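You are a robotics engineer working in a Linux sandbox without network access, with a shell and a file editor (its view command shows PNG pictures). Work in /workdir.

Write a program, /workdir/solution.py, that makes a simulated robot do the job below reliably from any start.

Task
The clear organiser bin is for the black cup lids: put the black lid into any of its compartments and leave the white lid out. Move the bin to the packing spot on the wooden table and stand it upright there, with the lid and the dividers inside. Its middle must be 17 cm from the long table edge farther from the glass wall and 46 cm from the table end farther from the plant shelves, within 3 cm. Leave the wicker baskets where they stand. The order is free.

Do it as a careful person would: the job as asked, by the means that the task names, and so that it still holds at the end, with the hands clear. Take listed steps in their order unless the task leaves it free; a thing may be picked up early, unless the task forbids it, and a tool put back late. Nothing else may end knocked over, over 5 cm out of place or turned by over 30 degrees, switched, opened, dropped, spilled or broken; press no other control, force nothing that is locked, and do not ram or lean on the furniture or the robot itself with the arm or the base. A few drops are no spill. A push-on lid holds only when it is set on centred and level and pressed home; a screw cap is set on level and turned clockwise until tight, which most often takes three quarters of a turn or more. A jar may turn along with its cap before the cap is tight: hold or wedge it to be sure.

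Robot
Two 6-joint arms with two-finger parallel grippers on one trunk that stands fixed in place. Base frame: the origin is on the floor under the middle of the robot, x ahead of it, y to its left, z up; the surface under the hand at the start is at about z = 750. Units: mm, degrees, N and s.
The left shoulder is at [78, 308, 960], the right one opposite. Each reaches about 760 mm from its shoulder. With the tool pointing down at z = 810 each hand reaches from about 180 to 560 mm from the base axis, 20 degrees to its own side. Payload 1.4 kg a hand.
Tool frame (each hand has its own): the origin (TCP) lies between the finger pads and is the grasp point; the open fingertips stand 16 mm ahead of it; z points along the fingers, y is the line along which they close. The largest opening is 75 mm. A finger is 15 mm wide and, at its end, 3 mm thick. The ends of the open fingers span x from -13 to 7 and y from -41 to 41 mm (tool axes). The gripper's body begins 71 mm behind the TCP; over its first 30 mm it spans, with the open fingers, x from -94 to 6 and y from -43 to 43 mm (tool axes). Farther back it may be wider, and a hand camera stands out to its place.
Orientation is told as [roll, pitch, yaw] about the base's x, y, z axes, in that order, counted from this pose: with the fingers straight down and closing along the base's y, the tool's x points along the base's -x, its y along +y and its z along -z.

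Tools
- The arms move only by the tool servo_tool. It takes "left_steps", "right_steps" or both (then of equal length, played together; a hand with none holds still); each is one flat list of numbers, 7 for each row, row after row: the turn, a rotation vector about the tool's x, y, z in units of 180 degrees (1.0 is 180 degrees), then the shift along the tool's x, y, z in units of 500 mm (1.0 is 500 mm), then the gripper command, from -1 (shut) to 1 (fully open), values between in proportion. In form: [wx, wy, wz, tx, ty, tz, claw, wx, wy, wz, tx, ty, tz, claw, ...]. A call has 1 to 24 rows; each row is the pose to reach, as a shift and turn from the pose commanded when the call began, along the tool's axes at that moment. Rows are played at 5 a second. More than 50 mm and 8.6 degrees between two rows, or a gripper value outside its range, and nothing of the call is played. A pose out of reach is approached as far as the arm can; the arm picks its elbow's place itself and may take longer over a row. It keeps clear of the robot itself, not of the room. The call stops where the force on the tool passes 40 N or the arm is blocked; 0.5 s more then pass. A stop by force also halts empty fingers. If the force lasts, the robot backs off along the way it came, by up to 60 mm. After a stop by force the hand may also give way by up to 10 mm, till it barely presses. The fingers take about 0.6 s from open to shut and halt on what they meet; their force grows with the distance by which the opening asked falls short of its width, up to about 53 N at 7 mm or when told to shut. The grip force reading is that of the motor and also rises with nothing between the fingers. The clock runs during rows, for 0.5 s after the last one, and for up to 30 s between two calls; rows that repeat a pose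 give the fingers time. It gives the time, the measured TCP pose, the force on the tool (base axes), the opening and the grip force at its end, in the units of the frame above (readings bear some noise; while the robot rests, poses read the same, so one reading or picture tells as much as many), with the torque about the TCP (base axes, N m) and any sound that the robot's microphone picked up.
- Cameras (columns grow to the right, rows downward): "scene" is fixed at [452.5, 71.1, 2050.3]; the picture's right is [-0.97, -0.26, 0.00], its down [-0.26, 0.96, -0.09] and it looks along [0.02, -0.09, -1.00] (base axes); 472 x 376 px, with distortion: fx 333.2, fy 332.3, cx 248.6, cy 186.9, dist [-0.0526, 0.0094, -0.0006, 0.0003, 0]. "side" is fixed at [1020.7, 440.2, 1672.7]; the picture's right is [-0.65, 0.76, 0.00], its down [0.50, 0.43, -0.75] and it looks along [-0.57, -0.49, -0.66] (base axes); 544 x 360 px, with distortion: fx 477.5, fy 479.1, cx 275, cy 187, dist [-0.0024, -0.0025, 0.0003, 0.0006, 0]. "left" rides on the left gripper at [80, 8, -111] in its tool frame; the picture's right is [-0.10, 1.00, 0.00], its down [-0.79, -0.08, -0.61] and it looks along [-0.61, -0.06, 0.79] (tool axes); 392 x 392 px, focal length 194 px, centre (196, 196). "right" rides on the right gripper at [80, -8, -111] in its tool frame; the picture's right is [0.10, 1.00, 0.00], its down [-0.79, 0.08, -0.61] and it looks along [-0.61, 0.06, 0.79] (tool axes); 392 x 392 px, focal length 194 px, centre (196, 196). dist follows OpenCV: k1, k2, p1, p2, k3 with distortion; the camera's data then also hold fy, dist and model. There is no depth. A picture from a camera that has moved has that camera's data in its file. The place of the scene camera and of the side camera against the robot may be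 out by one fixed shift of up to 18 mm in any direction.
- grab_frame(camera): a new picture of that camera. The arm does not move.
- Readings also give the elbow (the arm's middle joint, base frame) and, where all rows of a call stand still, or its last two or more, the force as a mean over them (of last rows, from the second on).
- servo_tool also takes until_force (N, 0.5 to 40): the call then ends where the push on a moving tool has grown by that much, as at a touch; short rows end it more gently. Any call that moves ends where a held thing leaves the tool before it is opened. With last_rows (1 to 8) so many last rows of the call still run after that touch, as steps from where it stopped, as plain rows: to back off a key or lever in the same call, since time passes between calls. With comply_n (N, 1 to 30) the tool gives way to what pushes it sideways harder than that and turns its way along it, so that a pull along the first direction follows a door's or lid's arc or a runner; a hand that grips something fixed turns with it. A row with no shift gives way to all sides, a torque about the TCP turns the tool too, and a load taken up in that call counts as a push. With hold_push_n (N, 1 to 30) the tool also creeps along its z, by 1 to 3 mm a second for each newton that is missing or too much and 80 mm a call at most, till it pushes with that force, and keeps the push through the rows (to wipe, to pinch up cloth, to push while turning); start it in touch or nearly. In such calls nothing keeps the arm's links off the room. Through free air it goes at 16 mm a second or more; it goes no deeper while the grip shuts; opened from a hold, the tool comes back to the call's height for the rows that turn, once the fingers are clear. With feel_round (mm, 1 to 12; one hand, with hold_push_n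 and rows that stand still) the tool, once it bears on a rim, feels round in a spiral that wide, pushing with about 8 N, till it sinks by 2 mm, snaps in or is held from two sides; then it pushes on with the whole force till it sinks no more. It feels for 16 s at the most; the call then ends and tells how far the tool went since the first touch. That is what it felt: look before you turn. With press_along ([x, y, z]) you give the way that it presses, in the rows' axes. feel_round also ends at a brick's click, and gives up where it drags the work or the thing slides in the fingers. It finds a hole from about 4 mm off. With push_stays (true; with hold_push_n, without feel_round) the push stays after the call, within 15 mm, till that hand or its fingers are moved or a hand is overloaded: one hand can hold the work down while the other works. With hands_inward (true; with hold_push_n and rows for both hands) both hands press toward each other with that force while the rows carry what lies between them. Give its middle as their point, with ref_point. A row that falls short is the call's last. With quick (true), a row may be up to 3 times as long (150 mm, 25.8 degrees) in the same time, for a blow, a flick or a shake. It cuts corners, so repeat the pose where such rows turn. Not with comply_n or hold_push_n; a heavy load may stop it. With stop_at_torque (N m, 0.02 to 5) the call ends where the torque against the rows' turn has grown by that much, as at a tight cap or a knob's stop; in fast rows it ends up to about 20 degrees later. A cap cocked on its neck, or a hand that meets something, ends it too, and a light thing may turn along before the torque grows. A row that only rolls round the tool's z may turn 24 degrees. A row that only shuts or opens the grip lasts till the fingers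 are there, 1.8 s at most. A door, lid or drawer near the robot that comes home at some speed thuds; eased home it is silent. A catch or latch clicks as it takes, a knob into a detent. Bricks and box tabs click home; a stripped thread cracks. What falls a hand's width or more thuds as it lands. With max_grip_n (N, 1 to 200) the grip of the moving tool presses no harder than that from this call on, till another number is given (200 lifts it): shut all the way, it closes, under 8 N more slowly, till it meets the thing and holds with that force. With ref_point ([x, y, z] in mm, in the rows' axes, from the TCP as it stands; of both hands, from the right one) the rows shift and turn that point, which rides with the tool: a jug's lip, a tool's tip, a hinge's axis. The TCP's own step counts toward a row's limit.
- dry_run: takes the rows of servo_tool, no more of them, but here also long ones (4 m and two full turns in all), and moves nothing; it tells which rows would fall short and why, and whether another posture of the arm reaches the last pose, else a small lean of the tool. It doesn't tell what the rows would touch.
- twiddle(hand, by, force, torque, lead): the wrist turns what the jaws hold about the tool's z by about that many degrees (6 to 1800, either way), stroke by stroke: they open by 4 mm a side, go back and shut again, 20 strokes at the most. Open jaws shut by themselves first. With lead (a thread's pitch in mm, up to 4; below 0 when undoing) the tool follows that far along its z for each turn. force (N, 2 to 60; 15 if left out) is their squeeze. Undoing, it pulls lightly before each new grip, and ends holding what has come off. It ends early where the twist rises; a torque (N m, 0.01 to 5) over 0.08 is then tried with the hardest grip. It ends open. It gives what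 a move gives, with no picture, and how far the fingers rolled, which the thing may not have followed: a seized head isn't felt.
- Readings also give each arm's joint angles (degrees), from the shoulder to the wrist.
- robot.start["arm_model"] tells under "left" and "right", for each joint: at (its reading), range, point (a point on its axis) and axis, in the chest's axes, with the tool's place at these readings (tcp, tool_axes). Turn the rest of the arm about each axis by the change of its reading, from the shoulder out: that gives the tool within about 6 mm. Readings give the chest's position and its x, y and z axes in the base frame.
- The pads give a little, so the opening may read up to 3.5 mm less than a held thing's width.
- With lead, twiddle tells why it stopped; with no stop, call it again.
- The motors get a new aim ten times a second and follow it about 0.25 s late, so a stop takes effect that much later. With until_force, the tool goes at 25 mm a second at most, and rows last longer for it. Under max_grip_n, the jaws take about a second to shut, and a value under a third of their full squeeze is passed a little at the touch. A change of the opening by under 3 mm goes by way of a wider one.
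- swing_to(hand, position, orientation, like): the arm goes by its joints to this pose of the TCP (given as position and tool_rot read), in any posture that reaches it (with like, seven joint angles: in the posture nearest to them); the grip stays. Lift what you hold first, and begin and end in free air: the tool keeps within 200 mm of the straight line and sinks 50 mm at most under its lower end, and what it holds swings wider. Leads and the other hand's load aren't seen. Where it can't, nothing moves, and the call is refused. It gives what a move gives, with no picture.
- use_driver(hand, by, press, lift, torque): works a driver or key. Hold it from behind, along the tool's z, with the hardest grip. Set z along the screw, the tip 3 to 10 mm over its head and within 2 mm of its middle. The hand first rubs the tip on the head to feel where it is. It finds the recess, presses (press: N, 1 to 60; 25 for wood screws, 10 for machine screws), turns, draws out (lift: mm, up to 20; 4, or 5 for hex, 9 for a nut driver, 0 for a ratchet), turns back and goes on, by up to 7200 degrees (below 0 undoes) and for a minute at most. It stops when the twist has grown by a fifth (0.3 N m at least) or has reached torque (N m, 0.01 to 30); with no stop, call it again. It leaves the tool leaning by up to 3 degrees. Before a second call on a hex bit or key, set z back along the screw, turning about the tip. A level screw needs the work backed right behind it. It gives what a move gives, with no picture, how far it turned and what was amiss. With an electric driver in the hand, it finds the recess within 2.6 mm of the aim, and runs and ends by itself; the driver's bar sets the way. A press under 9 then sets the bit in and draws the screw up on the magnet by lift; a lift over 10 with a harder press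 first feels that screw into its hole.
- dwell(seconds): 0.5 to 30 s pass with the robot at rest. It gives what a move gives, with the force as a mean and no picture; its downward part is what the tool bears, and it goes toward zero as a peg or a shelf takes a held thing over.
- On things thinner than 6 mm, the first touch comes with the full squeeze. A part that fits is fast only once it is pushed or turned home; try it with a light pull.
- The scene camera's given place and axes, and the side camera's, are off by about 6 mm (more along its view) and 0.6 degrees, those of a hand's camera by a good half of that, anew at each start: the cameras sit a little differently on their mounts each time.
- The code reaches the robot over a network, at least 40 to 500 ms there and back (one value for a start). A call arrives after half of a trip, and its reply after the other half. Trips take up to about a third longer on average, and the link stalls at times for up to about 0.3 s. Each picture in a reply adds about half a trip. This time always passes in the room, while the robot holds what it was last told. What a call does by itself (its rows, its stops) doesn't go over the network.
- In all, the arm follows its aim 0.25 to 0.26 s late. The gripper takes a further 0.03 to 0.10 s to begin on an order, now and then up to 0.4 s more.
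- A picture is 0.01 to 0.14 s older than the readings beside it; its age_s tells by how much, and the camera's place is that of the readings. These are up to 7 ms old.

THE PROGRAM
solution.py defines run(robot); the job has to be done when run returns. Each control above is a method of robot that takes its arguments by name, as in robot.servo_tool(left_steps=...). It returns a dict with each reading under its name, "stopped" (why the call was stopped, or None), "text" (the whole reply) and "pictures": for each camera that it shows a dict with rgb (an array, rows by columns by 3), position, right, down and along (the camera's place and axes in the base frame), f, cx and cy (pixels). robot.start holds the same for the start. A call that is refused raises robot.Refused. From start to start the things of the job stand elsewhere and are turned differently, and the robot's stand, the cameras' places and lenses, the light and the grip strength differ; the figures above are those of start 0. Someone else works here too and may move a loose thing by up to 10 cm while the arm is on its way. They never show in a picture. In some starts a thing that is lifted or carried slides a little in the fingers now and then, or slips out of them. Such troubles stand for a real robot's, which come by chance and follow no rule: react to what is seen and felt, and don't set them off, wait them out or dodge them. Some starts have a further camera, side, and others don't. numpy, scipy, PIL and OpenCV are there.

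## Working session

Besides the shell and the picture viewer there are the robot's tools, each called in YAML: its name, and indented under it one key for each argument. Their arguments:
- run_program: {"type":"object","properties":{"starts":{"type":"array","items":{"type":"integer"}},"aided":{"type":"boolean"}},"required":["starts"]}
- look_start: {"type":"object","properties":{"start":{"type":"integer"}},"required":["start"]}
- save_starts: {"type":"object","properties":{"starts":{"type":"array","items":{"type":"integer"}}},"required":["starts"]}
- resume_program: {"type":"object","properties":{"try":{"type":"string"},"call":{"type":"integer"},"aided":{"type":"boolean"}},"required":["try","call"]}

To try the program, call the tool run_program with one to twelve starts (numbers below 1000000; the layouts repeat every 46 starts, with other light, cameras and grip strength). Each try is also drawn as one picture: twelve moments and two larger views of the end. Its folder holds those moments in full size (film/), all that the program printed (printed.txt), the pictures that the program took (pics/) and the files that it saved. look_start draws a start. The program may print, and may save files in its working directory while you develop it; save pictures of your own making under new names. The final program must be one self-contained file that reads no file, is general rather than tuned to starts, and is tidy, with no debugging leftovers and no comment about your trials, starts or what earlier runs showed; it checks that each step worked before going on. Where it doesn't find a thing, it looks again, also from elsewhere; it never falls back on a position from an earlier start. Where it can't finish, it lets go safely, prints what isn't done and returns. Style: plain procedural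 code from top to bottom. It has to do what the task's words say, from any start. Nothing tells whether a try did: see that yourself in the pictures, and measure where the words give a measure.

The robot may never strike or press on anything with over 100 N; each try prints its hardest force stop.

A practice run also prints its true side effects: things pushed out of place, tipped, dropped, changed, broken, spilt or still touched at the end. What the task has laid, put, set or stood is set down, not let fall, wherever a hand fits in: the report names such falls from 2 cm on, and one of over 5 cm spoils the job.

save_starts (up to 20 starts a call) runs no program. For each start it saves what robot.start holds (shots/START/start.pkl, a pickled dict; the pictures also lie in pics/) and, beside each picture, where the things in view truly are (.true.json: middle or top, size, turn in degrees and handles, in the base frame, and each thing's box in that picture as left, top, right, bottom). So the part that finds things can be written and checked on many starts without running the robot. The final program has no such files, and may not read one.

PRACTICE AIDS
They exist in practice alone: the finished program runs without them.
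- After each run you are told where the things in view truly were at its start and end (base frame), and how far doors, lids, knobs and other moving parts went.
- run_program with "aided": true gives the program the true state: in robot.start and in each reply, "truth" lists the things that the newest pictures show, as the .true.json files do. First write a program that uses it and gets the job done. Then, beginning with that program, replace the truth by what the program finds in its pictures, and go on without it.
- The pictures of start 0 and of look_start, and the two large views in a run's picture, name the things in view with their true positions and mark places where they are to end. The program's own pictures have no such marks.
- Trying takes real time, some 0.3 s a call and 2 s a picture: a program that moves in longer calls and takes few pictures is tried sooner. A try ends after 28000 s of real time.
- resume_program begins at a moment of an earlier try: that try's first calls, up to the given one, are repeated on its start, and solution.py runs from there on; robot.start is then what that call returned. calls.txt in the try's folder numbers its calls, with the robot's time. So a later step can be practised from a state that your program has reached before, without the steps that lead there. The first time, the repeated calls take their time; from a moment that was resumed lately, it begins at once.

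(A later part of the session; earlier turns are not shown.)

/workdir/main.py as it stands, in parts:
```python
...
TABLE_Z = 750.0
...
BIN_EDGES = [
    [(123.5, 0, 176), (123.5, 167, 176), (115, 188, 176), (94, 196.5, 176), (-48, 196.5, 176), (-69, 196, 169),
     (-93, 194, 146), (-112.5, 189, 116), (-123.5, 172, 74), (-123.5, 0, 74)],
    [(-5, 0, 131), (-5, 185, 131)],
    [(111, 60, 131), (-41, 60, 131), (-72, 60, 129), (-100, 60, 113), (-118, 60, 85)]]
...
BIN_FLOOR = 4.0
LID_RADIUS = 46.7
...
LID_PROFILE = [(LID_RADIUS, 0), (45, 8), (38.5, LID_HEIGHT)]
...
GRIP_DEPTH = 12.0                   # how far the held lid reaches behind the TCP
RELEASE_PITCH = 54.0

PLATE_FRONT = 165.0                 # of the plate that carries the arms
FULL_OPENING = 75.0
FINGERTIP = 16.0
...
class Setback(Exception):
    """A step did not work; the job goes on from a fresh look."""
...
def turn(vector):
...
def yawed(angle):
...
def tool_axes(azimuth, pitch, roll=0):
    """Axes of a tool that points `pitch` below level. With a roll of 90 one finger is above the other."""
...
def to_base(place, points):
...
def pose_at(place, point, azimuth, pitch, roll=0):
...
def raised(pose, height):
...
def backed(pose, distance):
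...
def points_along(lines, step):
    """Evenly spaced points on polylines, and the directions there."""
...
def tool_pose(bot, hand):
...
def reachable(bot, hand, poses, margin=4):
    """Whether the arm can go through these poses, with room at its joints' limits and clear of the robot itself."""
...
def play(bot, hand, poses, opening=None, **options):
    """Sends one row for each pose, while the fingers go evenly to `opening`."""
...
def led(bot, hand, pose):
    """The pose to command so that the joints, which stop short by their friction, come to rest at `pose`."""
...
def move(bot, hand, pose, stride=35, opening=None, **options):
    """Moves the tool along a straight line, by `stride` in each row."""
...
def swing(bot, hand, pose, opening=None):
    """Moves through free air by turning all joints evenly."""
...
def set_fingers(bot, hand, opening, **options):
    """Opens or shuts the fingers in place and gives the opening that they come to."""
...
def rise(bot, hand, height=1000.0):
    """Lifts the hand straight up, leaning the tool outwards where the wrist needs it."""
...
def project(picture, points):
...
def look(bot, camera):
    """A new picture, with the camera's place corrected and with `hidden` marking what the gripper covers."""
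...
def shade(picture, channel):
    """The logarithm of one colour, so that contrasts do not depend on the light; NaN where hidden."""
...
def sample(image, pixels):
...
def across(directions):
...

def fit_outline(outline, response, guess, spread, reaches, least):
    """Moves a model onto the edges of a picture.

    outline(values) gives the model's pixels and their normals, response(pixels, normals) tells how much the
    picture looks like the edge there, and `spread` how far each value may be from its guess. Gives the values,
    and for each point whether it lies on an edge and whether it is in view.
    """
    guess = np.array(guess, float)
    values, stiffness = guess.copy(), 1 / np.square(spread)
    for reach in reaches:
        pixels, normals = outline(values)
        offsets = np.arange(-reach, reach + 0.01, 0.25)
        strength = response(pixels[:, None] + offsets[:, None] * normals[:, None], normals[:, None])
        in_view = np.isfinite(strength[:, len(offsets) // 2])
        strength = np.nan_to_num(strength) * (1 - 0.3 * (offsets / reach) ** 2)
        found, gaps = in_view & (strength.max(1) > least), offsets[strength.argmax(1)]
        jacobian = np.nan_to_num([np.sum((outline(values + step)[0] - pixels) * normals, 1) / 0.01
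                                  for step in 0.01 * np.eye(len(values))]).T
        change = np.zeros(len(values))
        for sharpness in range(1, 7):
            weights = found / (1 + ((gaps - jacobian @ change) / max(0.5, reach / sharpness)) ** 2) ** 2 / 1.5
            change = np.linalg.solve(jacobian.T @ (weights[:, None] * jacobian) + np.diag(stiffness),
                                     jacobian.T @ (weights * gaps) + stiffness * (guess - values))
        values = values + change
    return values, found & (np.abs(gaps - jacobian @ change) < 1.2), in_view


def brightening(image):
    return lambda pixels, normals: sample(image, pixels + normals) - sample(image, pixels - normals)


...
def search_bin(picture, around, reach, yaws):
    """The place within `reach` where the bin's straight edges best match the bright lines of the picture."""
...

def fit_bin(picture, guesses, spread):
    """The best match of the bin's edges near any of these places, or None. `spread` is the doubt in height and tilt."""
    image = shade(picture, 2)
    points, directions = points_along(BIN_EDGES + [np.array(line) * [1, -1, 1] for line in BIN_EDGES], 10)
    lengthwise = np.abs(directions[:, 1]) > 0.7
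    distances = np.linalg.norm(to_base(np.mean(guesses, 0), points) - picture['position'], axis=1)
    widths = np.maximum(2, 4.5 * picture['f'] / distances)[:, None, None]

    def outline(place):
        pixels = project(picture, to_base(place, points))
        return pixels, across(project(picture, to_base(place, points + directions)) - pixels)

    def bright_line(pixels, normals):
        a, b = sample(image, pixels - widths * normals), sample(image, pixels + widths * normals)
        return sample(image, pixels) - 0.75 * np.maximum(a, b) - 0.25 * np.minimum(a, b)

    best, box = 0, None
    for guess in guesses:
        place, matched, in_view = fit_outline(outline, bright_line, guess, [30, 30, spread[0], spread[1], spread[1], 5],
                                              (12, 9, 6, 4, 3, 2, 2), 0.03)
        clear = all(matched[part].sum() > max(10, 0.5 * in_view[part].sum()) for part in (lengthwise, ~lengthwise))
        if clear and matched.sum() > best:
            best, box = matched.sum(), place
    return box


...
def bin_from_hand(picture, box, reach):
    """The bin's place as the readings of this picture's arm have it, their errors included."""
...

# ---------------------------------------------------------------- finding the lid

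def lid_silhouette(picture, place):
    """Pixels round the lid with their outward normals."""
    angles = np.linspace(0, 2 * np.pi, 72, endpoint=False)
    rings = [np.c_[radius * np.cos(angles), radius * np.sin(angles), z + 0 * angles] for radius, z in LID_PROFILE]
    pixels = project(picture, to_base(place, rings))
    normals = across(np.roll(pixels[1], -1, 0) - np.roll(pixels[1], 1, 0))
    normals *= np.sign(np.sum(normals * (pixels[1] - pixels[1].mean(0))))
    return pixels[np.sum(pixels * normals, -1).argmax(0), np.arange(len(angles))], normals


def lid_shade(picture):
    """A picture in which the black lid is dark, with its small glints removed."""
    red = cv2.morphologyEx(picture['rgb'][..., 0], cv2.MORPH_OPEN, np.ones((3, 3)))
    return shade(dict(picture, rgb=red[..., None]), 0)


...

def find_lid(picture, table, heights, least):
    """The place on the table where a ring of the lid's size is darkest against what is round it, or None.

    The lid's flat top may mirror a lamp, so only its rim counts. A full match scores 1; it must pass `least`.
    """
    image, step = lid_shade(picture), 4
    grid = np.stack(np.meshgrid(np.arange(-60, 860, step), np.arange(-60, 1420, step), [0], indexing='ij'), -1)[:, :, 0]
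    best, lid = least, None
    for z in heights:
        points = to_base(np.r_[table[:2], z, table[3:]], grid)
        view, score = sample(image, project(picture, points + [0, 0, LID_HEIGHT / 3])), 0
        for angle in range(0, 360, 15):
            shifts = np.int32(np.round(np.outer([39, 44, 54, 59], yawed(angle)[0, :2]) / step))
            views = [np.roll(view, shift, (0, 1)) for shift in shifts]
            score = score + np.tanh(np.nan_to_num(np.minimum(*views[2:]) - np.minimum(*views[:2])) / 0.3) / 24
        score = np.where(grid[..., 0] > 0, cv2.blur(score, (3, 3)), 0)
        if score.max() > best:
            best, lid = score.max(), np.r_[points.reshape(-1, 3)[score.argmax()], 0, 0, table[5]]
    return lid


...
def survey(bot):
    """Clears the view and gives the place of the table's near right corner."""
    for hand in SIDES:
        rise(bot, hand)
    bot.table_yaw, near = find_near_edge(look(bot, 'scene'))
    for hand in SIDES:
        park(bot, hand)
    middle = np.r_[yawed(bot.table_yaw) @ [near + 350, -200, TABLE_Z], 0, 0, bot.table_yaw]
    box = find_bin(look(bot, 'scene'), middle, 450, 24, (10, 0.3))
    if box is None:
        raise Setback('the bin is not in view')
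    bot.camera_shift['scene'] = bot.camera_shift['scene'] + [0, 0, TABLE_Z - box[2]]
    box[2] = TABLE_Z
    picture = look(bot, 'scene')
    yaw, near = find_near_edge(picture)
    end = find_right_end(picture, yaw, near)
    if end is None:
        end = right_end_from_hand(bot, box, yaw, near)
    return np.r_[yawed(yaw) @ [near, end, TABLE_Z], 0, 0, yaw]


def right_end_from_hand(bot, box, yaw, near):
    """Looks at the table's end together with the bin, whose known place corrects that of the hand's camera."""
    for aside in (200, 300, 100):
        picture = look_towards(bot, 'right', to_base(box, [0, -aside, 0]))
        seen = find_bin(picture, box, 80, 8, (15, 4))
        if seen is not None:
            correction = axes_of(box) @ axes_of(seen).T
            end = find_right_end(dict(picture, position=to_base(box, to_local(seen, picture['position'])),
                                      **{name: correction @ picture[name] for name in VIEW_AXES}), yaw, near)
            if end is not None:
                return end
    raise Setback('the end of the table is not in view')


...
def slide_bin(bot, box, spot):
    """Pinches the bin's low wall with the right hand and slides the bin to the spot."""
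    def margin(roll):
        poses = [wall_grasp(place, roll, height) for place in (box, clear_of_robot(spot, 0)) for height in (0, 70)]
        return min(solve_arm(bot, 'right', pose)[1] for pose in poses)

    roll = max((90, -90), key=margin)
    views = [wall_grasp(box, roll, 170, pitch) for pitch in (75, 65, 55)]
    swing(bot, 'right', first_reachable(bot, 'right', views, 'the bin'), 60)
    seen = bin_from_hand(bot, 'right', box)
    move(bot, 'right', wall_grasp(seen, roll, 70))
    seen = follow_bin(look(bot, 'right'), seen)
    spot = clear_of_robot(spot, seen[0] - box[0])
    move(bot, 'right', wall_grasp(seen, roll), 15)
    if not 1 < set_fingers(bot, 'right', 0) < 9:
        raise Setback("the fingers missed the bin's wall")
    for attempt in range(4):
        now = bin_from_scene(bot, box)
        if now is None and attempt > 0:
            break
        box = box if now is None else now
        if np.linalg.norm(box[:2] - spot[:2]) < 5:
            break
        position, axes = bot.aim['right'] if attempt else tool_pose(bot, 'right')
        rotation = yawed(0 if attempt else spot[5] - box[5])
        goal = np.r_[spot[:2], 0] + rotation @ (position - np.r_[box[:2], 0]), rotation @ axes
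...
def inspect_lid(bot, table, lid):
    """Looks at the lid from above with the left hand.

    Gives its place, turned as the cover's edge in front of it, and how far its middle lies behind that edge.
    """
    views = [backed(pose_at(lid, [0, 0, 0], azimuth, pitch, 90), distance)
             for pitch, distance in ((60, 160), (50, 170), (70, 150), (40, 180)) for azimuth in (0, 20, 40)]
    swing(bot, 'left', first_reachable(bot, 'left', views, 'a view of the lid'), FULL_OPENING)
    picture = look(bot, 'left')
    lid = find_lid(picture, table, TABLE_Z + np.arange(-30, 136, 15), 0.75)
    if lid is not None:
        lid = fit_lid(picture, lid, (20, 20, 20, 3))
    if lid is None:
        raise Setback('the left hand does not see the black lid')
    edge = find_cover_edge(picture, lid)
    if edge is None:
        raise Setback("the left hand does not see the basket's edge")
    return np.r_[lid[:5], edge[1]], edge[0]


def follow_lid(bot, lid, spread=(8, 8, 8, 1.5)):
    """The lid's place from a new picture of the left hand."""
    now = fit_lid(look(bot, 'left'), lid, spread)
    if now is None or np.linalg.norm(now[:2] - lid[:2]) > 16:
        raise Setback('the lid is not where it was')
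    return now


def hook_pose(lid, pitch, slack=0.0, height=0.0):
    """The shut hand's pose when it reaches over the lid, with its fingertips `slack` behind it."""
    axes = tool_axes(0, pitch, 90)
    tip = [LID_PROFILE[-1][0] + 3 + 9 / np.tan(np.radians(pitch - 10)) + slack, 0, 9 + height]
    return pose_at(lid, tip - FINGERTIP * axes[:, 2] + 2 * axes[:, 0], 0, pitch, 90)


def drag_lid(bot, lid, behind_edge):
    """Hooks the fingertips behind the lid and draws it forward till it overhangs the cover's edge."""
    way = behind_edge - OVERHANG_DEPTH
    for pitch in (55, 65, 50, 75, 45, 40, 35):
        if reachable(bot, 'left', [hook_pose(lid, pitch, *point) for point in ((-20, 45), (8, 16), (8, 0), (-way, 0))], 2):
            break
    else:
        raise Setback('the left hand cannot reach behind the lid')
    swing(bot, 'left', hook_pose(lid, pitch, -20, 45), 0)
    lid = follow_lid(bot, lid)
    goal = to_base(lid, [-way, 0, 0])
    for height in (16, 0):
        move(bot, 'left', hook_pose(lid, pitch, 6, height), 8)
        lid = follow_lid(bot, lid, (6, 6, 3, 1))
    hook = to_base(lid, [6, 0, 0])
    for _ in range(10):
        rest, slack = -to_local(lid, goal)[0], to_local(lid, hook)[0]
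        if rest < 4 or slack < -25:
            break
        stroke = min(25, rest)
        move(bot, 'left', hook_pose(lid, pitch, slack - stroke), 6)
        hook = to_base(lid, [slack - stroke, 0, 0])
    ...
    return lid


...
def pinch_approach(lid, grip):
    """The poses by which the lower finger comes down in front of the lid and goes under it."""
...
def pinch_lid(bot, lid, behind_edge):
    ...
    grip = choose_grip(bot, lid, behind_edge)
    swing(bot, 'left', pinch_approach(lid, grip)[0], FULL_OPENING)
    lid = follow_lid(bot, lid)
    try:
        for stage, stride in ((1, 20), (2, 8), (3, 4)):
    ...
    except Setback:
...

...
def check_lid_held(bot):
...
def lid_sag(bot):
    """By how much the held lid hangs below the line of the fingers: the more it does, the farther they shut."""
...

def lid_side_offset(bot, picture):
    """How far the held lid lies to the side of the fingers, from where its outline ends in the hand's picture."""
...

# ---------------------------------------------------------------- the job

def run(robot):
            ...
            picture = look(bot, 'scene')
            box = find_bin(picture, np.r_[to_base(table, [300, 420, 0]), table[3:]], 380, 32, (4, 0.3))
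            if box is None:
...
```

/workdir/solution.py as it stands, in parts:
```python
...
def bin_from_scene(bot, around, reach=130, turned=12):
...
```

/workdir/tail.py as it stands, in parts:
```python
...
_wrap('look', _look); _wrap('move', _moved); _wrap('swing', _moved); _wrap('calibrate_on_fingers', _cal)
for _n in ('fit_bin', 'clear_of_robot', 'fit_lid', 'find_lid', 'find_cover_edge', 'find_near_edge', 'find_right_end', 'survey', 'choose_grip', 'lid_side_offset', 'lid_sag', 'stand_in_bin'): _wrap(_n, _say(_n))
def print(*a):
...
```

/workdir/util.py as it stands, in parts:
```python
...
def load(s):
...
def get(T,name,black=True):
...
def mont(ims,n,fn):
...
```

View /workdir/runs/016_start29/film.png

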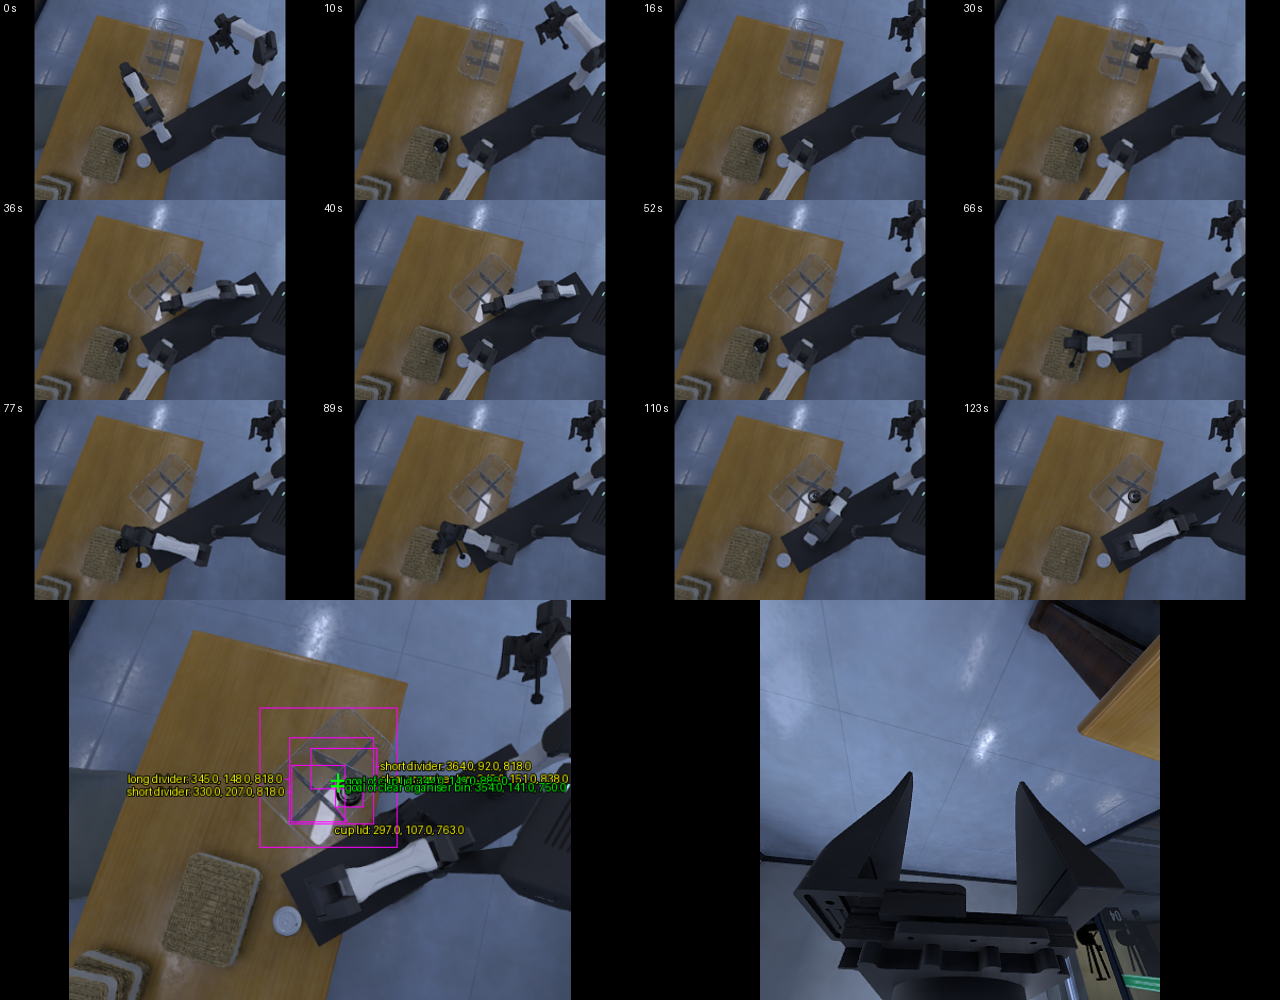

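```bash
cd /workdir && python - <<'E'
s=open('main.py').read()
a=s.index('def fit_outline('); b=s.index('def brightening(')
s=s[:a]+'''def fit_outline(outline, response, guess, spread, reaches, least, shifts=(0,)):
    """Moves a model onto the edges of a picture.

    outline(values) gives the model's pixels and their normals, response(pixels, normals) tells how much the
    picture looks like the edge there, and `spread` how far each value may be from its guess. One fit begins at
    each of the `shifts` from the guess. Gives the best one's values, and for each of its points whether it lies
    on an edge and whether it is in view.
    """
    guess, stiffness, fits = np.array(guess, float), 1 / np.square(spread), []
    for shift in shifts:
        values = guess + shift
        for reach in reaches:
            pixels, normals = outline(values)
            offsets = np.arange(-reach, reach + 0.01, 0.25)
            strength = response(pixels[:, None] + offsets[:, None] * normals[:, None], normals[:, None])
            in_view = np.isfinite(strength[:, len(offsets) // 2])
            strength = np.nan_to_num(strength) * (1 - 0.3 * (offsets / reach) ** 2)
            found, gaps = in_view & (strength.max(1) > least), offsets[strength.argmax(1)]
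            jacobian = np.nan_to_num([np.sum((outline(values + step)[0] - pixels) * normals, 1) / 0.01
                                      for step in 0.01 * np.eye(len(values))]).T
            change = np.zeros(len(values))
            for sharpness in range(1, 7):
                weights = found / (1 + ((gaps - jacobian @ change) / max(0.5, reach / sharpness)) ** 2) ** 2 / 1.5
                change = np.linalg.solve(jacobian.T @ (weights[:, None] * jacobian) + np.diag(stiffness),
                                         jacobian.T @ (weights * gaps) + stiffness * (guess - values))
            values = values + change
        fits.append((values, found & (np.abs(gaps - jacobian @ change) < 1.2), in_view))
    return max(fits, key=lambda fit: fit[1].sum())


def level_shifts(reach, step):
    offsets = sorted(range(-reach, reach + 1, step), key=abs)
    return [[x, y, 0, 0, 0, 0] for x in offsets for y in offsets]


'''+s[b:]
a=s.index('def fit_bin('); b=s.index('# ---------------------------------------------------------------- finding the lid')
s=s[:a]+'''def fit_bin(picture, guess, reach, spread):
    """The bin's place within about `reach` of `guess`, or None. `spread` is the doubt in height and in tilt."""
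    image = shade(picture, 2)
    points, directions = points_along(BIN_EDGES + [np.array(line) * [1, -1, 1] for line in BIN_EDGES], 10)
    distances = np.linalg.norm(to_base(guess, points) - picture['position'], axis=1)
    widths = np.maximum(2, 4.5 * picture['f'] / distances)[:, None, None]

    def outline(place):
        pixels = project(picture, to_base(place, points))
        return pixels, across(project(picture, to_base(place, points + directions)) - pixels)

    def bright_line(pixels, normals):
        a, b = sample(image, pixels - widths * normals), sample(image, pixels + widths * normals)
        return sample(image, pixels) - 0.75 * np.maximum(a, b) - 0.25 * np.minimum(a, b)

    place, matched, in_view = fit_outline(outline, bright_line, guess, [30, 30, spread[0], spread[1], spread[1], 5],
                                          (12, 9, 6, 4, 3, 2, 2), 0.03, level_shifts(reach, 20))
    lengthwise = np.abs(directions[:, 1]) > 0.7
    clear = all(matched[part].sum() > max(10, 0.5 * in_view[part].sum()) for part in (lengthwise, ~lengthwise))
    return place if clear else None


def find_bin(picture, around, reach, turned, spread=(4, 0.3)):
    """The upright bin's place within `reach` and `turned` degrees of `around`, or None."""
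    upright = np.r_[around[:2], TABLE_Z, 0, 0, around[5]]
    return fit_bin(picture, search_bin(picture, upright, reach, np.arange(-turned, turned + 1, 4)), 0, spread)


def follow_bin(picture, box, reach=0):
    """The bin's place as the readings of the arm that took the picture have it, their errors included."""
    seen = fit_bin(picture, box, reach, (12, 3))
    if seen is None or np.linalg.norm(seen[:3] - box[:3]) > 25 + reach:
        raise Setback('the bin is not where it was')
    return seen


'''+s[b:]
a=s.index('def lid_shade('); b=s.index('def find_lid(')
s=s[:a]+'''def lid_shade(picture, warmth=0, floor=0):
    """A picture in which the black lid is dark, with its small glints removed.

    `warmth` sets wood and wicker off from the lid's grey reflections, and `floor` evens out what is dark.
    """
    red, _, blue = np.float32(picture['rgb']).transpose(2, 0, 1)
    image = cv2.morphologyEx(red + warmth * np.maximum(red - blue, 0), cv2.MORPH_OPEN, np.ones((3, 3)))
    return shade(dict(picture, rgb=image[..., None] + floor), 0)


def fit_lid(picture, guess, reach, spread):
    """The lid's place within about `reach` of `guess`, or None. `spread` is the doubt in x, y, z and tilt."""
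    place, matched, in_view = fit_outline(
        lambda values: lid_silhouette(picture, values), brightening(lid_shade(picture, 2, 50)), guess,
        [*spread, spread[-1], 0.01], (12, 8, 5, 3, 2, 2), 0.07, level_shifts(reach, 12))
    return place if matched.sum() > max(16, 0.55 * in_view.sum()) else None


'''+s[b:]
s=s.replace("box = find_bin(look(bot, 'scene'), middle, 450, 24, (10, 0.3))","box = find_bin(look(bot, 'scene'), middle, 450, 24, (10, 0.3))")
s=s.replace("seen = find_bin(picture, box, 80, 8, (15, 4))","seen = fit_bin(picture, box, 40, (12, 3))")
s=s.replace("seen = bin_from_hand(bot, 'right', box)","seen = follow_bin(look(bot, 'right'), box, 40)")
s=s.replace("now = bin_from_scene(bot, box)","now = find_bin(look(bot, 'scene'), box, 130, 12)")
s=s.replace("380, 32, (4, 0.3))","380, 32)")
s=s.replace("lid = fit_lid(picture, lid, (20, 20, 20, 3))","lid = fit_lid(picture, lid, 12, (20, 20, 20, 3))")
a=s.index('def follow_lid('); b=s.index('def hook_pose(')
s=s[:a]+'''def follow_lid(bot, lid, spread=(8, 8, 8, 1.5)):
    """The lid's place from a new picture of the left hand."""
    now = fit_lid(look(bot, 'left'), lid, 12 * (spread[0] // 6), spread)
    if now is None or np.linalg.norm(now[:2] - lid[:2]) > 2.2 * spread[0]:
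        raise Setback('the lid is not where it was')
    return now


'''+s[b:]
s=s.replace("""    swing(bot, 'left', hook_pose(lid, pitch, -20, 45), 0)
    lid = follow_lid(bot, lid)
""","""    swing(bot, 'left', hook_pose(lid, pitch, -20, 45), 0)
    lid = follow_lid(bot, lid, (12, 12, 12, 2.5))
""")
s=s.replace("lid = follow_lid(bot, lid, (6, 6, 3, 1))","lid = follow_lid(bot, lid, (7, 7, 3, 1))")
s=s.replace("""    swing(bot, 'left', pinch_approach(lid, grip)[0], FULL_OPENING)
    lid = follow_lid(bot, lid)
""","""    swing(bot, 'left', pinch_approach(lid, grip)[0], FULL_OPENING)
    lid = follow_lid(bot, lid, (12, 12, 12, 2.5))
""")
a=s.index('def lid_side_offset('); b=s.index('# ---------------------------------------------------------------- the job')
s=s[:a]+'''def lid_in_hand(bot, picture):
    """How the lid is held: its sag, its offset to the side and how far it reaches behind the TCP.

    The hand's camera sees the lid edge-on, with its far end beyond the fingers and its near end between them.
    """
    position, axes = tool_pose(bot, 'left')
    sag, width, (radius, height) = lid_sag(bot), bot.reading['left_opening'], LID_PROFILE[1]
    angles = np.linspace(0, 2 * np.pi, 72, endpoint=False)
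    ring = np.c_[radius * np.cos(angles), height + 0 * angles, LID_RADIUS + radius * np.sin(angles)] @ turn([sag, 0, 0]).T
    rims = np.array([(offset, -width / 2, -depth) for offset in range(-40, 21) for depth in range(-4, 33)])
    pixels = project(picture, position + (ring + rims[:, None]) @ axes.T)
    image = lid_shade(picture, 2, 50)
    score = -0.002 * np.linalg.norm(rims[:, ::2] + [8, GRIP_DEPTH], axis=1) ** 1.3
    for sign in (-1, 1):
        ends = pixels[np.arange(len(rims)), (sign * pixels[..., 1]).argmax(1), None]
        outwards = np.outer([1, 2, 3, 4], [0, sign])
        score += np.nan_to_num(sample(image, ends + outwards) - sample(image, ends - outwards)).mean(1)
    offset, _, behind = rims[score.argmax()]
    return SimpleNamespace(sag=sag, offset=offset, depth=-behind, width=width)


def leaning_pose(stand, hold, height=0.0, share=None):
    """The hand's pose when the held lid stands on its far edge, `height` above `stand`.

    With `share` the grip is loose and the lid has sunk that much of its way down, with its rim sliding along
    the lower finger to the tip.
    """
    pitch = RELEASE_PITCH - hold.sag / 2
    lean, depth, opening = pitch + hold.sag, hold.depth, hold.width
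    if share is not None:
        pitch, lean = pitch + share * (LAST_PITCH - pitch), lean + share * (LAST_LEAN - lean)
        depth, opening = depth - share ** 2 * (depth + FINGERTIP), LOOSE_OPENING
    rim = 2 * LID_RADIUS * turn([0, lean, 0]) @ [-1, 0, 0] + [0, -hold.offset, height]
    return pose_at(stand, rim + tool_axes(0, pitch, 90) @ [0, opening / 2, depth], 0, pitch, 90)


def lay_lid_down(bot, stand, hold):
    """Stands the lid on its far edge, loosens the grip, and lowers the near edge till it slides off the finger."""
    move(bot, 'left', leaning_pose(stand, hold, 15), 15)
    check_lid_held(bot)
    move(bot, 'left', leaning_pose(stand, hold, -4), 5)
    set_fingers(bot, 'left', LOOSE_OPENING)
    arc = [leaning_pose(stand, hold, 0, share) for share in np.arange(1, 15) / 14]
    play(bot, 'left', [led(bot, 'left', pose) for pose in arc])
    move(bot, 'left', backed(arc[-1], 20), 5)
    move(bot, 'left', raised(backed(arc[-1], 35), 50), 20)


def stand_in_bin(box, compartment, azimuth):
    """Where the lid's far edge is to meet the floor of a front compartment."""
    point = np.array([-62, compartment, BIN_FLOOR]) + yawed(azimuth) @ [34, 0, 0]
    return np.r_[to_base(box, point), box[3:5], box[5] + azimuth]


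def choose_compartment(bot, box, hold):
    """The first front compartment that the arm has room for, and the direction in which the hand goes into it."""
    for compartment in (124, 2, -120):
        for azimuth in (-10, -20, 0, -32):
            stand = stand_in_bin(box, compartment, azimuth)
            poses = [leaning_pose(stand, hold, height) for height in (190, 80, -15)]
            if reachable(bot, 'left', poses + [backed(leaning_pose(stand, hold, 0, 1), way) for way in (0, 35)], 6):
                return compartment, azimuth
    raise Setback('the left hand cannot reach into the bin')


def put_lid_in_bin(bot, box):
    """Carries the lid over the bin and lays it down in a front compartment."""
    rise(bot, 'left', 1020)
    hold = lid_in_hand(bot, look(bot, 'left'))
    way_in = choose_compartment(bot, box, hold)
    swing(bot, 'left', leaning_pose(stand_in_bin(box, *way_in), hold, 190))
    for reach, height in ((40, 145), (0, 80), (0, 35)):
        check_lid_held(bot)
        picture = look(bot, 'left')
        box, hold = follow_bin(picture, box, reach), lid_in_hand(bot, picture)
        move(bot, 'left', leaning_pose(stand_in_bin(box, *way_in), hold, height), 20)
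    check_lid_held(bot)
    lay_lid_down(bot, stand_in_bin(box, *way_in), lid_in_hand(bot, look(bot, 'left')))


'''+s[b:]
s=s.replace("""RELEASE_PITCH = 54.0
""","""RELEASE_PITCH = 54.0                # of the hand when it stands the lid in the bin
LAST_PITCH, LAST_LEAN = 60.0, 35.0  # of the hand and of the lid when that leaves the finger
LOOSE_OPENING = 30.0
""")
open('main.py','w').write(s)
t=open('tail.py').read().replace("'lid_side_offset', 'lid_sag', 'stand_in_bin'","'lid_in_hand', 'choose_compartment'")
open('tail.py','w').write(t)
E
cat > t57.py <<'E'
import sys,cv2
from sets import *
from util import mont
from types import SimpleNamespace
import main as M
np.set_printoptions(precision=1,suppress=True,linewidth=200)
ims=[]
for f in sorted(glob.glob('runs/'+sys.argv[1]+'/g*left.pkl')):
    g=pickle.load(open(f,'rb')); r=g['reading']; p=g['pic']
    if not (6<r['left_opening']<26 and r['left_grasp_force']>10) or 'hidden' not in p: continue
    bot=SimpleNamespace(reading=r); h=M.lid_in_hand(bot,p); pos,ax=M.tool_pose(bot,'left')
    t=g['truth'].get('black')
    c=np.array([h.offset,-h.width/2,-h.depth])+M.turn([h.sag,0,0])@[0,9.25,46.7]
    print(f[5:],h, (np.array(t['centre'])-pos)@ax-c if t else '')
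    sc=2.5; im=cv2.resize(np.uint8(255*(p['rgb']/255.)**0.7),None,fx=sc,fy=sc,interpolation=cv2.INTER_CUBIC)
    a=np.linspace(0,2*np.pi,60)
    for rad,z in M.LID_PROFILE[::2]:
        ring=np.c_[rad*np.cos(a),z+0*a,46.7+rad*np.sin(a)]@M.turn([h.sag,0,0]).T+[h.offset,-h.width/2,-h.depth]
        for u in M.project(p,pos+ring@ax.T): cv2.circle(im,tuple(np.int32((u+.5)*sc)),1,(255,0,0),-1)
    ims.append(im[220:660,320:580])
mont(ims[:28],7,'v/a.png')
E
python t57.py '01[46]*'
```

```text
014_start0/g052_left.pkl namespace(sag=np.float64(2.016263721714804), offset=np.float64(-4.0), depth=np.float64(-4.0), width=17.5) [  6.6  -1.5 -13.5]
014_start0/g055_left.pkl namespace(sag=np.float64(2.016263721714804), offset=np.float64(-4.0), depth=np.float64(-4.0), width=17.5) [  5.    0.4 -11.2]
014_start0/g057_left.pkl namespace(sag=np.float64(2.016263721714804), offset=np.float64(-6.0), depth=np.float64(17.0), width=17.5) [ 8.7  0.7 10.6]
014_start0/g058_left.pkl namespace(sag=np.float64(2.016263721714804), offset=np.float64(-6.0), depth=np.float64(17.0), width=17.5) [ 8.7  0.7 10.6]
014_start12/g061_left.pkl namespace(sag=np.float64(23.097481215547152), offset=np.float64(-12.0), depth=np.float64(2.0), width=13.1) [ 11.1   3.2 -24.3]
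014_start12/g064_left.pkl namespace(sag=np.float64(22.3171725095907), offset=np.float64(-15.0), depth=np.float64(-1.0), width=13.3) [  4.1  -3.8 -20.8]
014_start12/g066_left.pkl namespace(sag=np.float64(22.3171725095907), offset=np.float64(-11.0), depth=np.float64(2.0), width=13.3) [  2.5  -3.  -16.8]
014_start12/g067_left.pkl namespace(sag=np.float64(22.3171725095907), offset=np.float64(-11.0), depth=np.float64(2.0), width=13.3) [  2.5  -3.  -16.8]
014_start3/g055_left.pkl namespace(sag=np.float64(0.0), offset=np.float64(-5.0), depth=np.float64(-4.0), width=17.8) [  1.8   3.1 -16.8]
014_start3/g058_left.pkl namespace(sag=np.float64(0.0), offset=np.float64(-15.0), depth=np.float64(-4.0), width=17.9) [  7.5   1.1 -11.4]
014_start3/g060_left.pkl namespace(sag=np.float64(0.0), offset=np.float64(-10.0), depth=np.float64(21.0), width=17.9) [ 2.4 -0.  14.1]
014_start3/g061_left.pkl namespace(sag=np.float64(0.0), offset=np.float64(-10.0), depth=np.float64(21.0), width=17.9) [ 2.4 -0.  14.1]
014_start9/g052_left.pkl namespace(sag=np.float64(0.0), offset=np.float64(-21.0), depth=np.float64(-4.0), width=18.0) [  9.2  -1.  -16.9]
014_start9/g055_left.pkl namespace(sag=np.float64(25.004565305650292), offset=np.float64(-14.0), depth=np.float64(20.0), width=12.6) [ 1.6 -3.8  0.5]
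014_start9/g057_left.pkl namespace(sag=np.float64(28.303259979309356), offset=np.float64(-11.0), depth=np.float64(25.0), width=11.7) [-5.5 -4.7  8.1]
014_start9/g058_left.pkl namespace(sag=np.float64(28.303259979309356), offset=np.float64(-12.0), depth=np.float64(23.0), width=11.7) [-4.5 -4.7  6.1]
016_start0/g070_left.pkl namespace(sag=np.float64(0.0), offset=np.float64(-11.0), depth=np.float64(-3.0), width=18.0) [12.2 -0.5 -9. ]
016_start0/g072_left.pkl namespace(sag=np.float64(0.0), offset=np.float64(-7.0), depth=np.float64(14.0), width=18.0) [10.8  0.6  9.1]
016_start1/g070_left.pkl namespace(sag=np.float64(0.0), offset=np.float64(-10.0), depth=np.float64(8.0), width=17.8) [-6.6 -3.3 -0.8]
016_start1/g072_left.pkl namespace(sag=np.float64(0.0), offset=np.float64(7.0), depth=np.float64(9.0), width=17.8) [-22.5  -3.7   0.6]
016_start12/g067_left.pkl namespace(sag=np.float64(23.86672961212993), offset=np.float64(-12.0), depth=np.float64(-4.0), width=12.9) [  6.5  -6.7 -23.6]
016_start12/g075_left.pkl namespace(sag=np.float64(27.220619165711494), offset=np.float64(-11.0), depth=np.float64(15.0), width=12.0) [-0.4 -7.4 -1. ]
016_start12/g083_left.pkl namespace(sag=np.float64(29.37038820383949), offset=np.float64(-9.0), depth=np.float64(26.0), width=11.4) [-4.2 -7.  10.7]
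016_start12/g085_left.pkl namespace(sag=np.float64(29.37038820383949), offset=np.float64(-9.0), depth=np.float64(25.0), width=11.4) [-2.8 -4.9 10.8]
016_start29/g075_left.pkl namespace(sag=np.float64(0.0), offset=np.float64(-20.0), depth=np.float64(7.0), width=18.0) [-1.1 -2.1  0.2]
016_start29/g077_left.pkl namespace(sag=np.float64(0.0), offset=np.float64(-29.0), depth=np.float64(7.0), width=17.8) [ 8.3 -1.6  1.4]
016_start3/g073_left.pkl namespace(sag=np.float64(0.6852723951682084), offset=np.float64(2.0), depth=np.float64(-0.0), width=17.7) [-8.1 -0.2 -6.4]
016_start3/g075_left.pkl namespace(sag=np.float64(0.6852723951682084), offset=np.float64(1.0), depth=np.float64(-2.0), width=17.7) [-7.2 -0.2 -8.5]
016_start32/g068_left.pkl namespace(sag=np.float64(4.493621306072169), offset=np.float64(4.0), depth=np.float64(15.0), width=17.1) [-11.4  -7.3   4.6]
016_start32/g070_left.pkl namespace(sag=np.float64(4.493621306072169), offset=np.float64(-21.0), depth=np.float64(8.0), width=17.1) [13.6 -6.9 -2.7]
016_start6/g109_left.pkl namespace(sag=np.float64(0.0), offset=np.float64(-7.0), depth=np.float64(11.0), width=17.8) [-8.4 12.5  7.1]
016_start6/g111_left.pkl namespace(sag=np.float64(4.493621306072169), offset=np.float64(-4.0), depth=np.float64(2.0), width=17.1) [-13.9  15.4  -3.7]
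016_start9/g073_left.pkl namespace(sag=np.float64(22.7081293522056), offset=np.float64(-26.0), depth=np.float64(-4.0), width=13.2) [ 11.5  -4.4 -25.1]
016_start9/g075_left.pkl namespace(sag=np.float64(22.7081293522056), offset=np.float64(-28.0), depth=np.float64(30.0), width=13.2) [13.4 -3.5  7.9]
```

View /workdir/v/a.png

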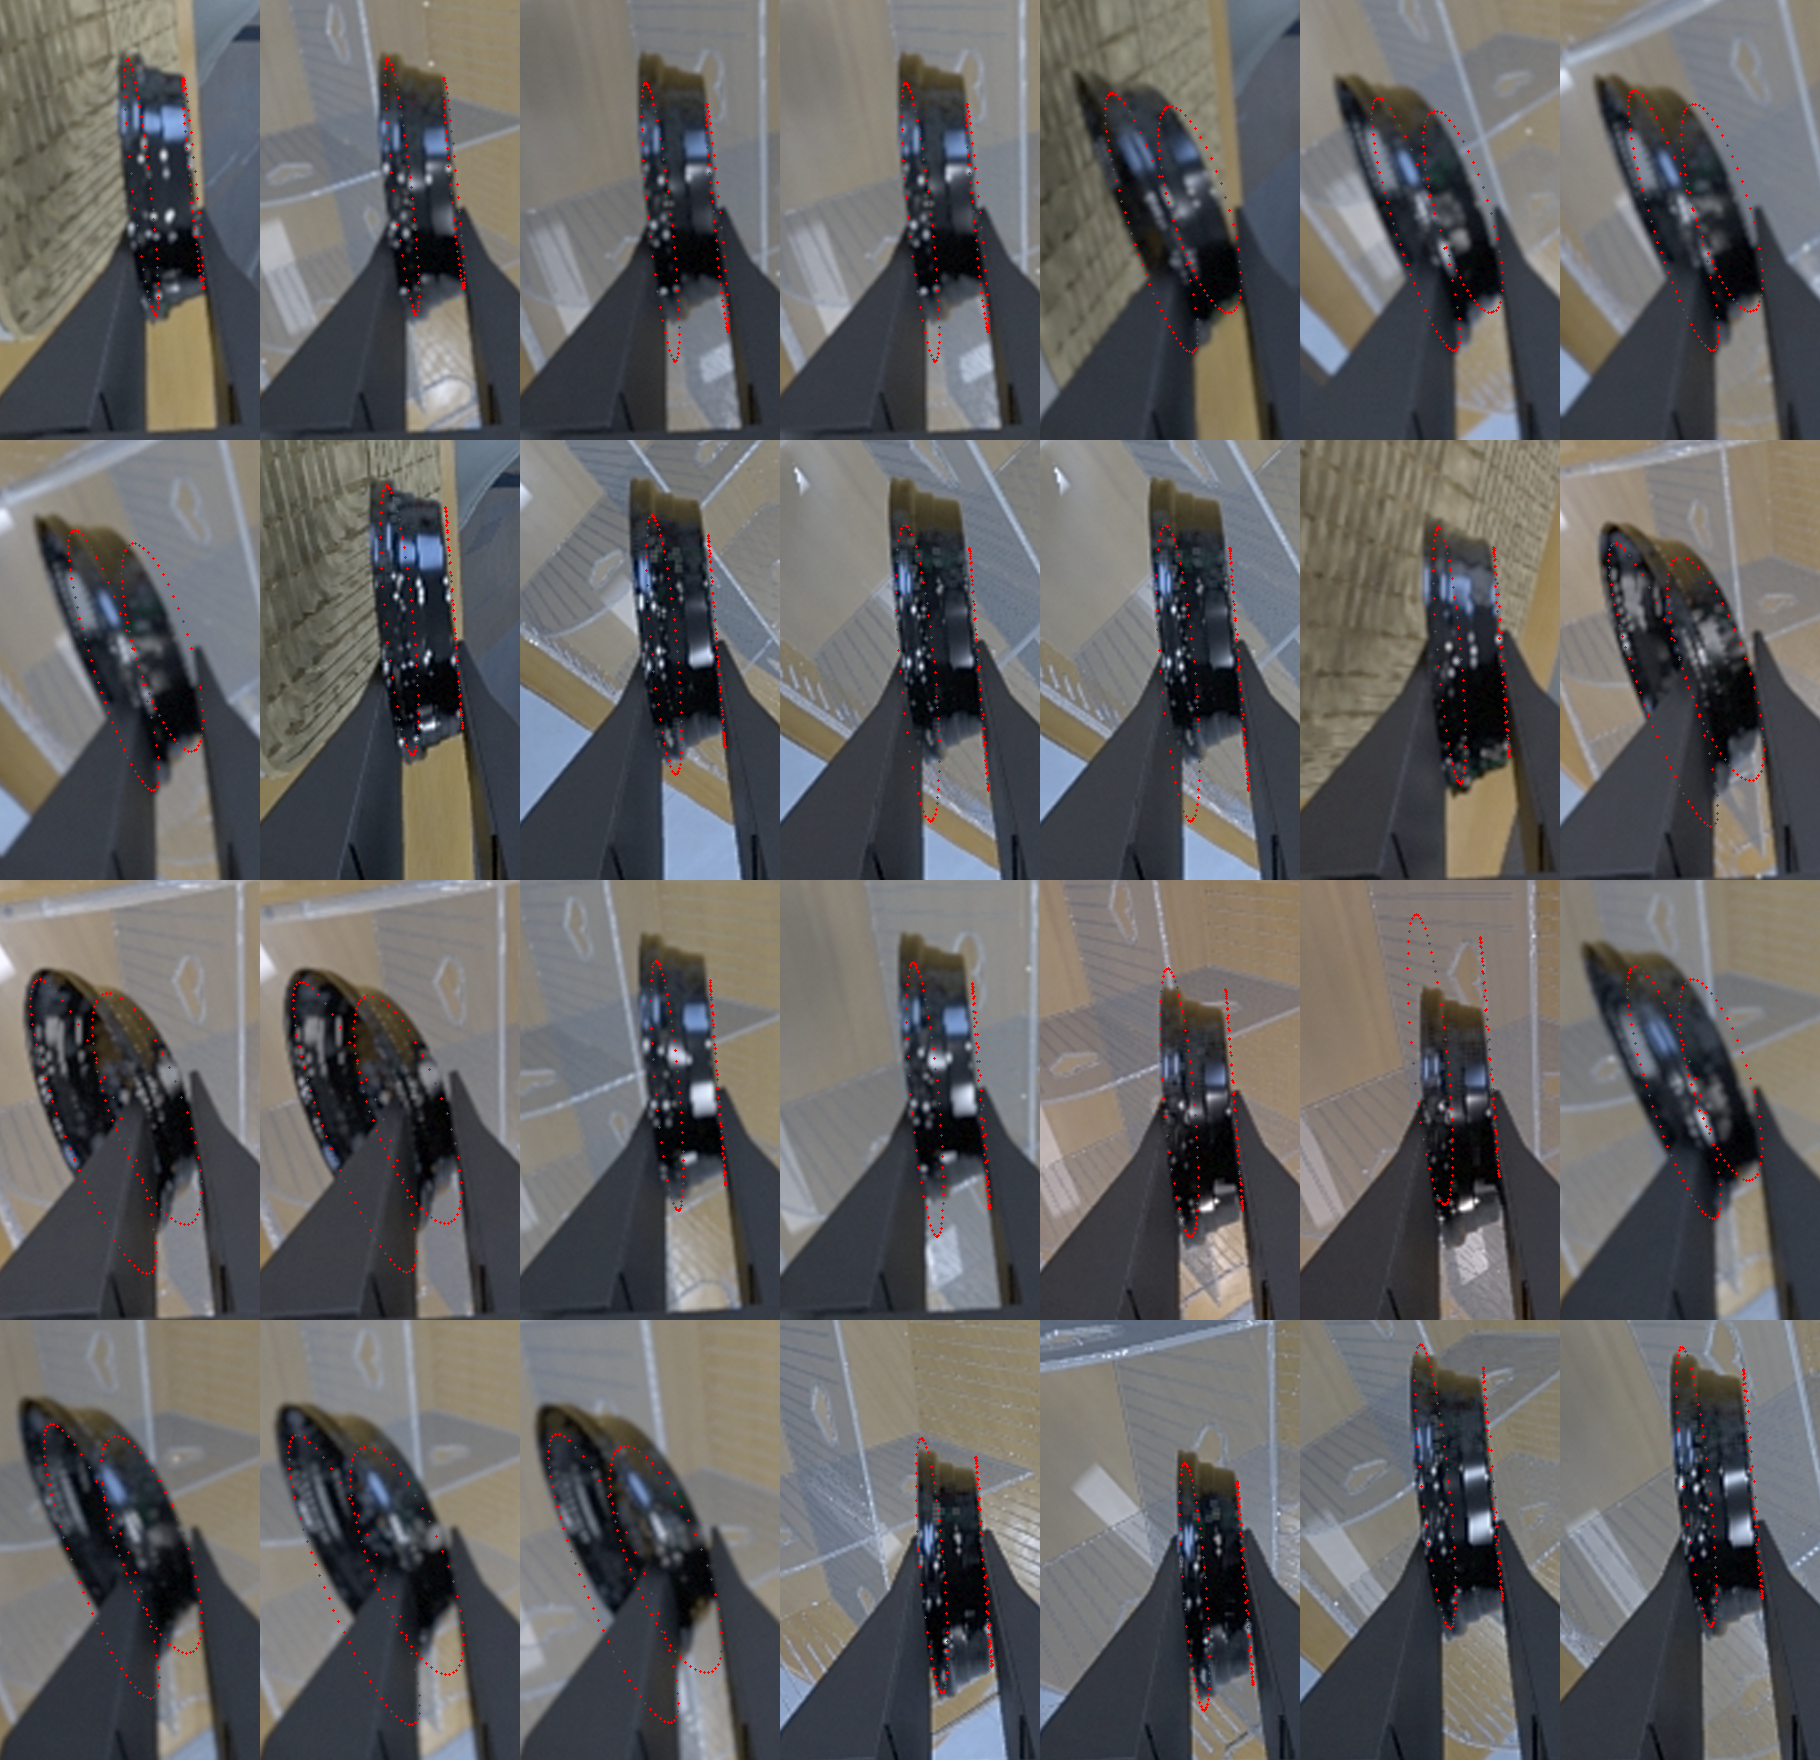

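```bash
cd /workdir && python - <<'E'
s=open('main.py').read()
a=s.index('def lid_in_hand('); b=s.index('def leaning_pose(')
s=s[:a]+'''def lid_in_hand(bot, picture):
    """How the lid is held: its sag, its offset to the side and how far it reaches behind the TCP.

    The hand's camera sees the lid edge-on; the pose that covers its dark pixels best is taken.
    """
    position, axes = tool_pose(bot, 'left')
    width, rings = bot.reading['left_opening'], lid_rings(24).reshape(-1, 3)

    def silhouette(sag, offset, depth):
        points = (rings + [LID_RADIUS, 0, 0])[:, [1, 2, 0]] @ turn([sag, 0, 0]).T + [offset, -width / 2 - 1, -depth]
        hull = cv2.convexHull(np.int32(16 * project(picture, position + points @ axes.T)))
        return cv2.fillConvexPoly(np.zeros(picture['hidden'].shape, np.uint8), hull, 1, shift=4) > picture['hidden']

    light = np.float32(cv2.medianBlur(picture['rgb'].max(2), 5))
    expected = lid_sag(bot), -8, GRIP_DEPTH
    nearby = cv2.dilate(np.uint8(silhouette(*expected)), np.ones((41, 41))) > picture['hidden']
    darkness = np.clip(4 * (0.72 - light / np.percentile(light[nearby], 65)), -1, 1)
    holds = [(expected[0] + extra, offset, depth)
             for extra in (-3, 0, 3, 6) for offset in range(-36, 16, 2) for depth in range(0, 28, 3)]
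    sag, offset, depth = max(holds, key=lambda hold: darkness[silhouette(*hold)].sum()
                             - np.square(np.subtract(hold, expected)) @ [0.5, 0.05, 0.2])
    return SimpleNamespace(sag=max(0, sag), offset=offset, depth=depth, width=width)


'''+s[b:]
s=s.replace('''def lid_silhouette(picture, place):
    """Pixels round the lid with their outward normals."""
    angles = np.linspace(0, 2 * np.pi, 72, endpoint=False)
    rings = [np.c_[radius * np.cos(angles), radius * np.sin(angles), z + 0 * angles] for radius, z in LID_PROFILE]
    pixels = project(picture, to_base(place, rings))
''','''def lid_rings(count):
    angles = np.linspace(0, 2 * np.pi, count, endpoint=False)
    return np.array([np.c_[radius * np.cos(angles), radius * np.sin(angles), z + 0 * angles] for radius, z in LID_PROFILE])


def lid_silhouette(picture, place, rings=lid_rings(72)):
    """Pixels round the lid with their outward normals."""
    pixels = project(picture, to_base(place, rings))
''').replace("np.arange(len(angles))], normals","np.arange(len(normals))], normals")
open('main.py','w').write(s)
E
sed -i 's/-h.width\/2,/-h.width\/2-1,/g; s/print(f\[5:\],h,/print(f[5:],np.array([h.sag,h.sag-M.lid_sag(bot),h.offset,h.depth]),/' t57.py; time python t57.py '01[46]*'
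```

```text
014_start0/g052_left.pkl [ 2.  0. -2.  3.] [ 4.6 -0.5 -6.5]
014_start0/g055_left.pkl [ 2.  0. -2.  0.] [ 3.   1.4 -7.2]
014_start0/g057_left.pkl [ 2.  0. -2.  3.] [ 4.7  1.7 -3.4]
014_start0/g058_left.pkl [ 2.  0. -2.  3.] [ 4.7  1.7 -3.4]
014_start12/g061_left.pkl [26.1  3.  -6.   6. ] [  5.1   6.6 -19.8]
014_start12/g064_left.pkl [25.3  3.  -6.   9. ] [ -4.9  -0.4 -10.3]
014_start12/g066_left.pkl [25.3  3.  -6.   9. ] [-2.5  0.4 -9.3]
014_start12/g067_left.pkl [25.3  3.  -6.   9. ] [-2.5  0.4 -9.3]
014_start3/g055_left.pkl [ 3.  3. -4.  0.] [  0.8   6.5 -13.2]
014_start3/g058_left.pkl [ 3.  3. -4.  0.] [-3.5  4.5 -7.8]
014_start3/g060_left.pkl [ 3.  3. -2.  0.] [-5.6  3.4 -7.4]
014_start3/g061_left.pkl [ 3.  3. -2.  0.] [-5.6  3.4 -7.4]
014_start9/g052_left.pkl [  0.   0. -18.   3.] [ 6.2  0.  -9.9]
014_start9/g055_left.pkl [ 28.   3. -12.   9.] [-0.4 -0.4 -9.9]
014_start9/g057_left.pkl [ 34.3   6.  -14.    6. ] [-2.5  1.  -9.2]
014_start9/g058_left.pkl [ 34.3   6.  -14.    3. ] [ -2.5   1.  -12.2]
016_start0/g070_left.pkl [ 3.  3. -2.  0.] [ 3.2  2.9 -6.4]
016_start0/g072_left.pkl [ 3.  3. -2.  0.] [ 5.8  4.  -5.3]
016_start1/g070_left.pkl [  3.   3. -20.   0.] [ 3.4  0.1 -9.2]
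016_start1/g072_left.pkl [  0.   0. -18.   3.] [ 2.5 -2.7 -5.4]
016_start12/g067_left.pkl [29.9  6.  -4.   3. ] [ -1.5  -1.  -15.2]
016_start12/g075_left.pkl [30.2  3.  -4.  12. ] [-7.4 -4.  -3.2]
016_start12/g083_left.pkl [35.4  6.  -8.   0. ] [ -5.2  -1.3 -13.5]
016_start12/g085_left.pkl [32.4  3.  -4.  12. ] [-7.8 -1.6 -1.4]
016_start29/g075_left.pkl [  0.   0. -28.   0.] [ 6.9 -1.1 -6.8]
016_start29/g077_left.pkl [  0.   0. -30.   0.] [ 9.3 -0.6 -5.6]
016_start3/g073_left.pkl [ 0.7  0.  -2.   0. ] [-4.1  0.8 -6.4]
016_start3/g075_left.pkl [ 0.7  0.  -2.   0. ] [-4.2  0.8 -6.5]
016_start32/g068_left.pkl [  4.5   0.  -12.    3. ] [ 4.6 -6.3 -7.4]
016_start32/g070_left.pkl [  4.5   0.  -10.    3. ] [ 2.6 -5.9 -7.7]
016_start6/g109_left.pkl [  0.   0. -22.   0.] [ 6.6 13.5 -3.9]
016_start6/g111_left.pkl [  4.5   0.  -24.    3. ] [ 6.1 16.4 -2.7]
016_start9/g073_left.pkl [ 25.7   3.  -12.   15. ] [-2.5 -0.9 -5.5]
016_start9/g075_left.pkl [ 25.7   3.  -12.   15. ] [-2.6 -0.1 -6.5]
real	0m15.382s
user	0m15.199s
sys	0m0.419s
```

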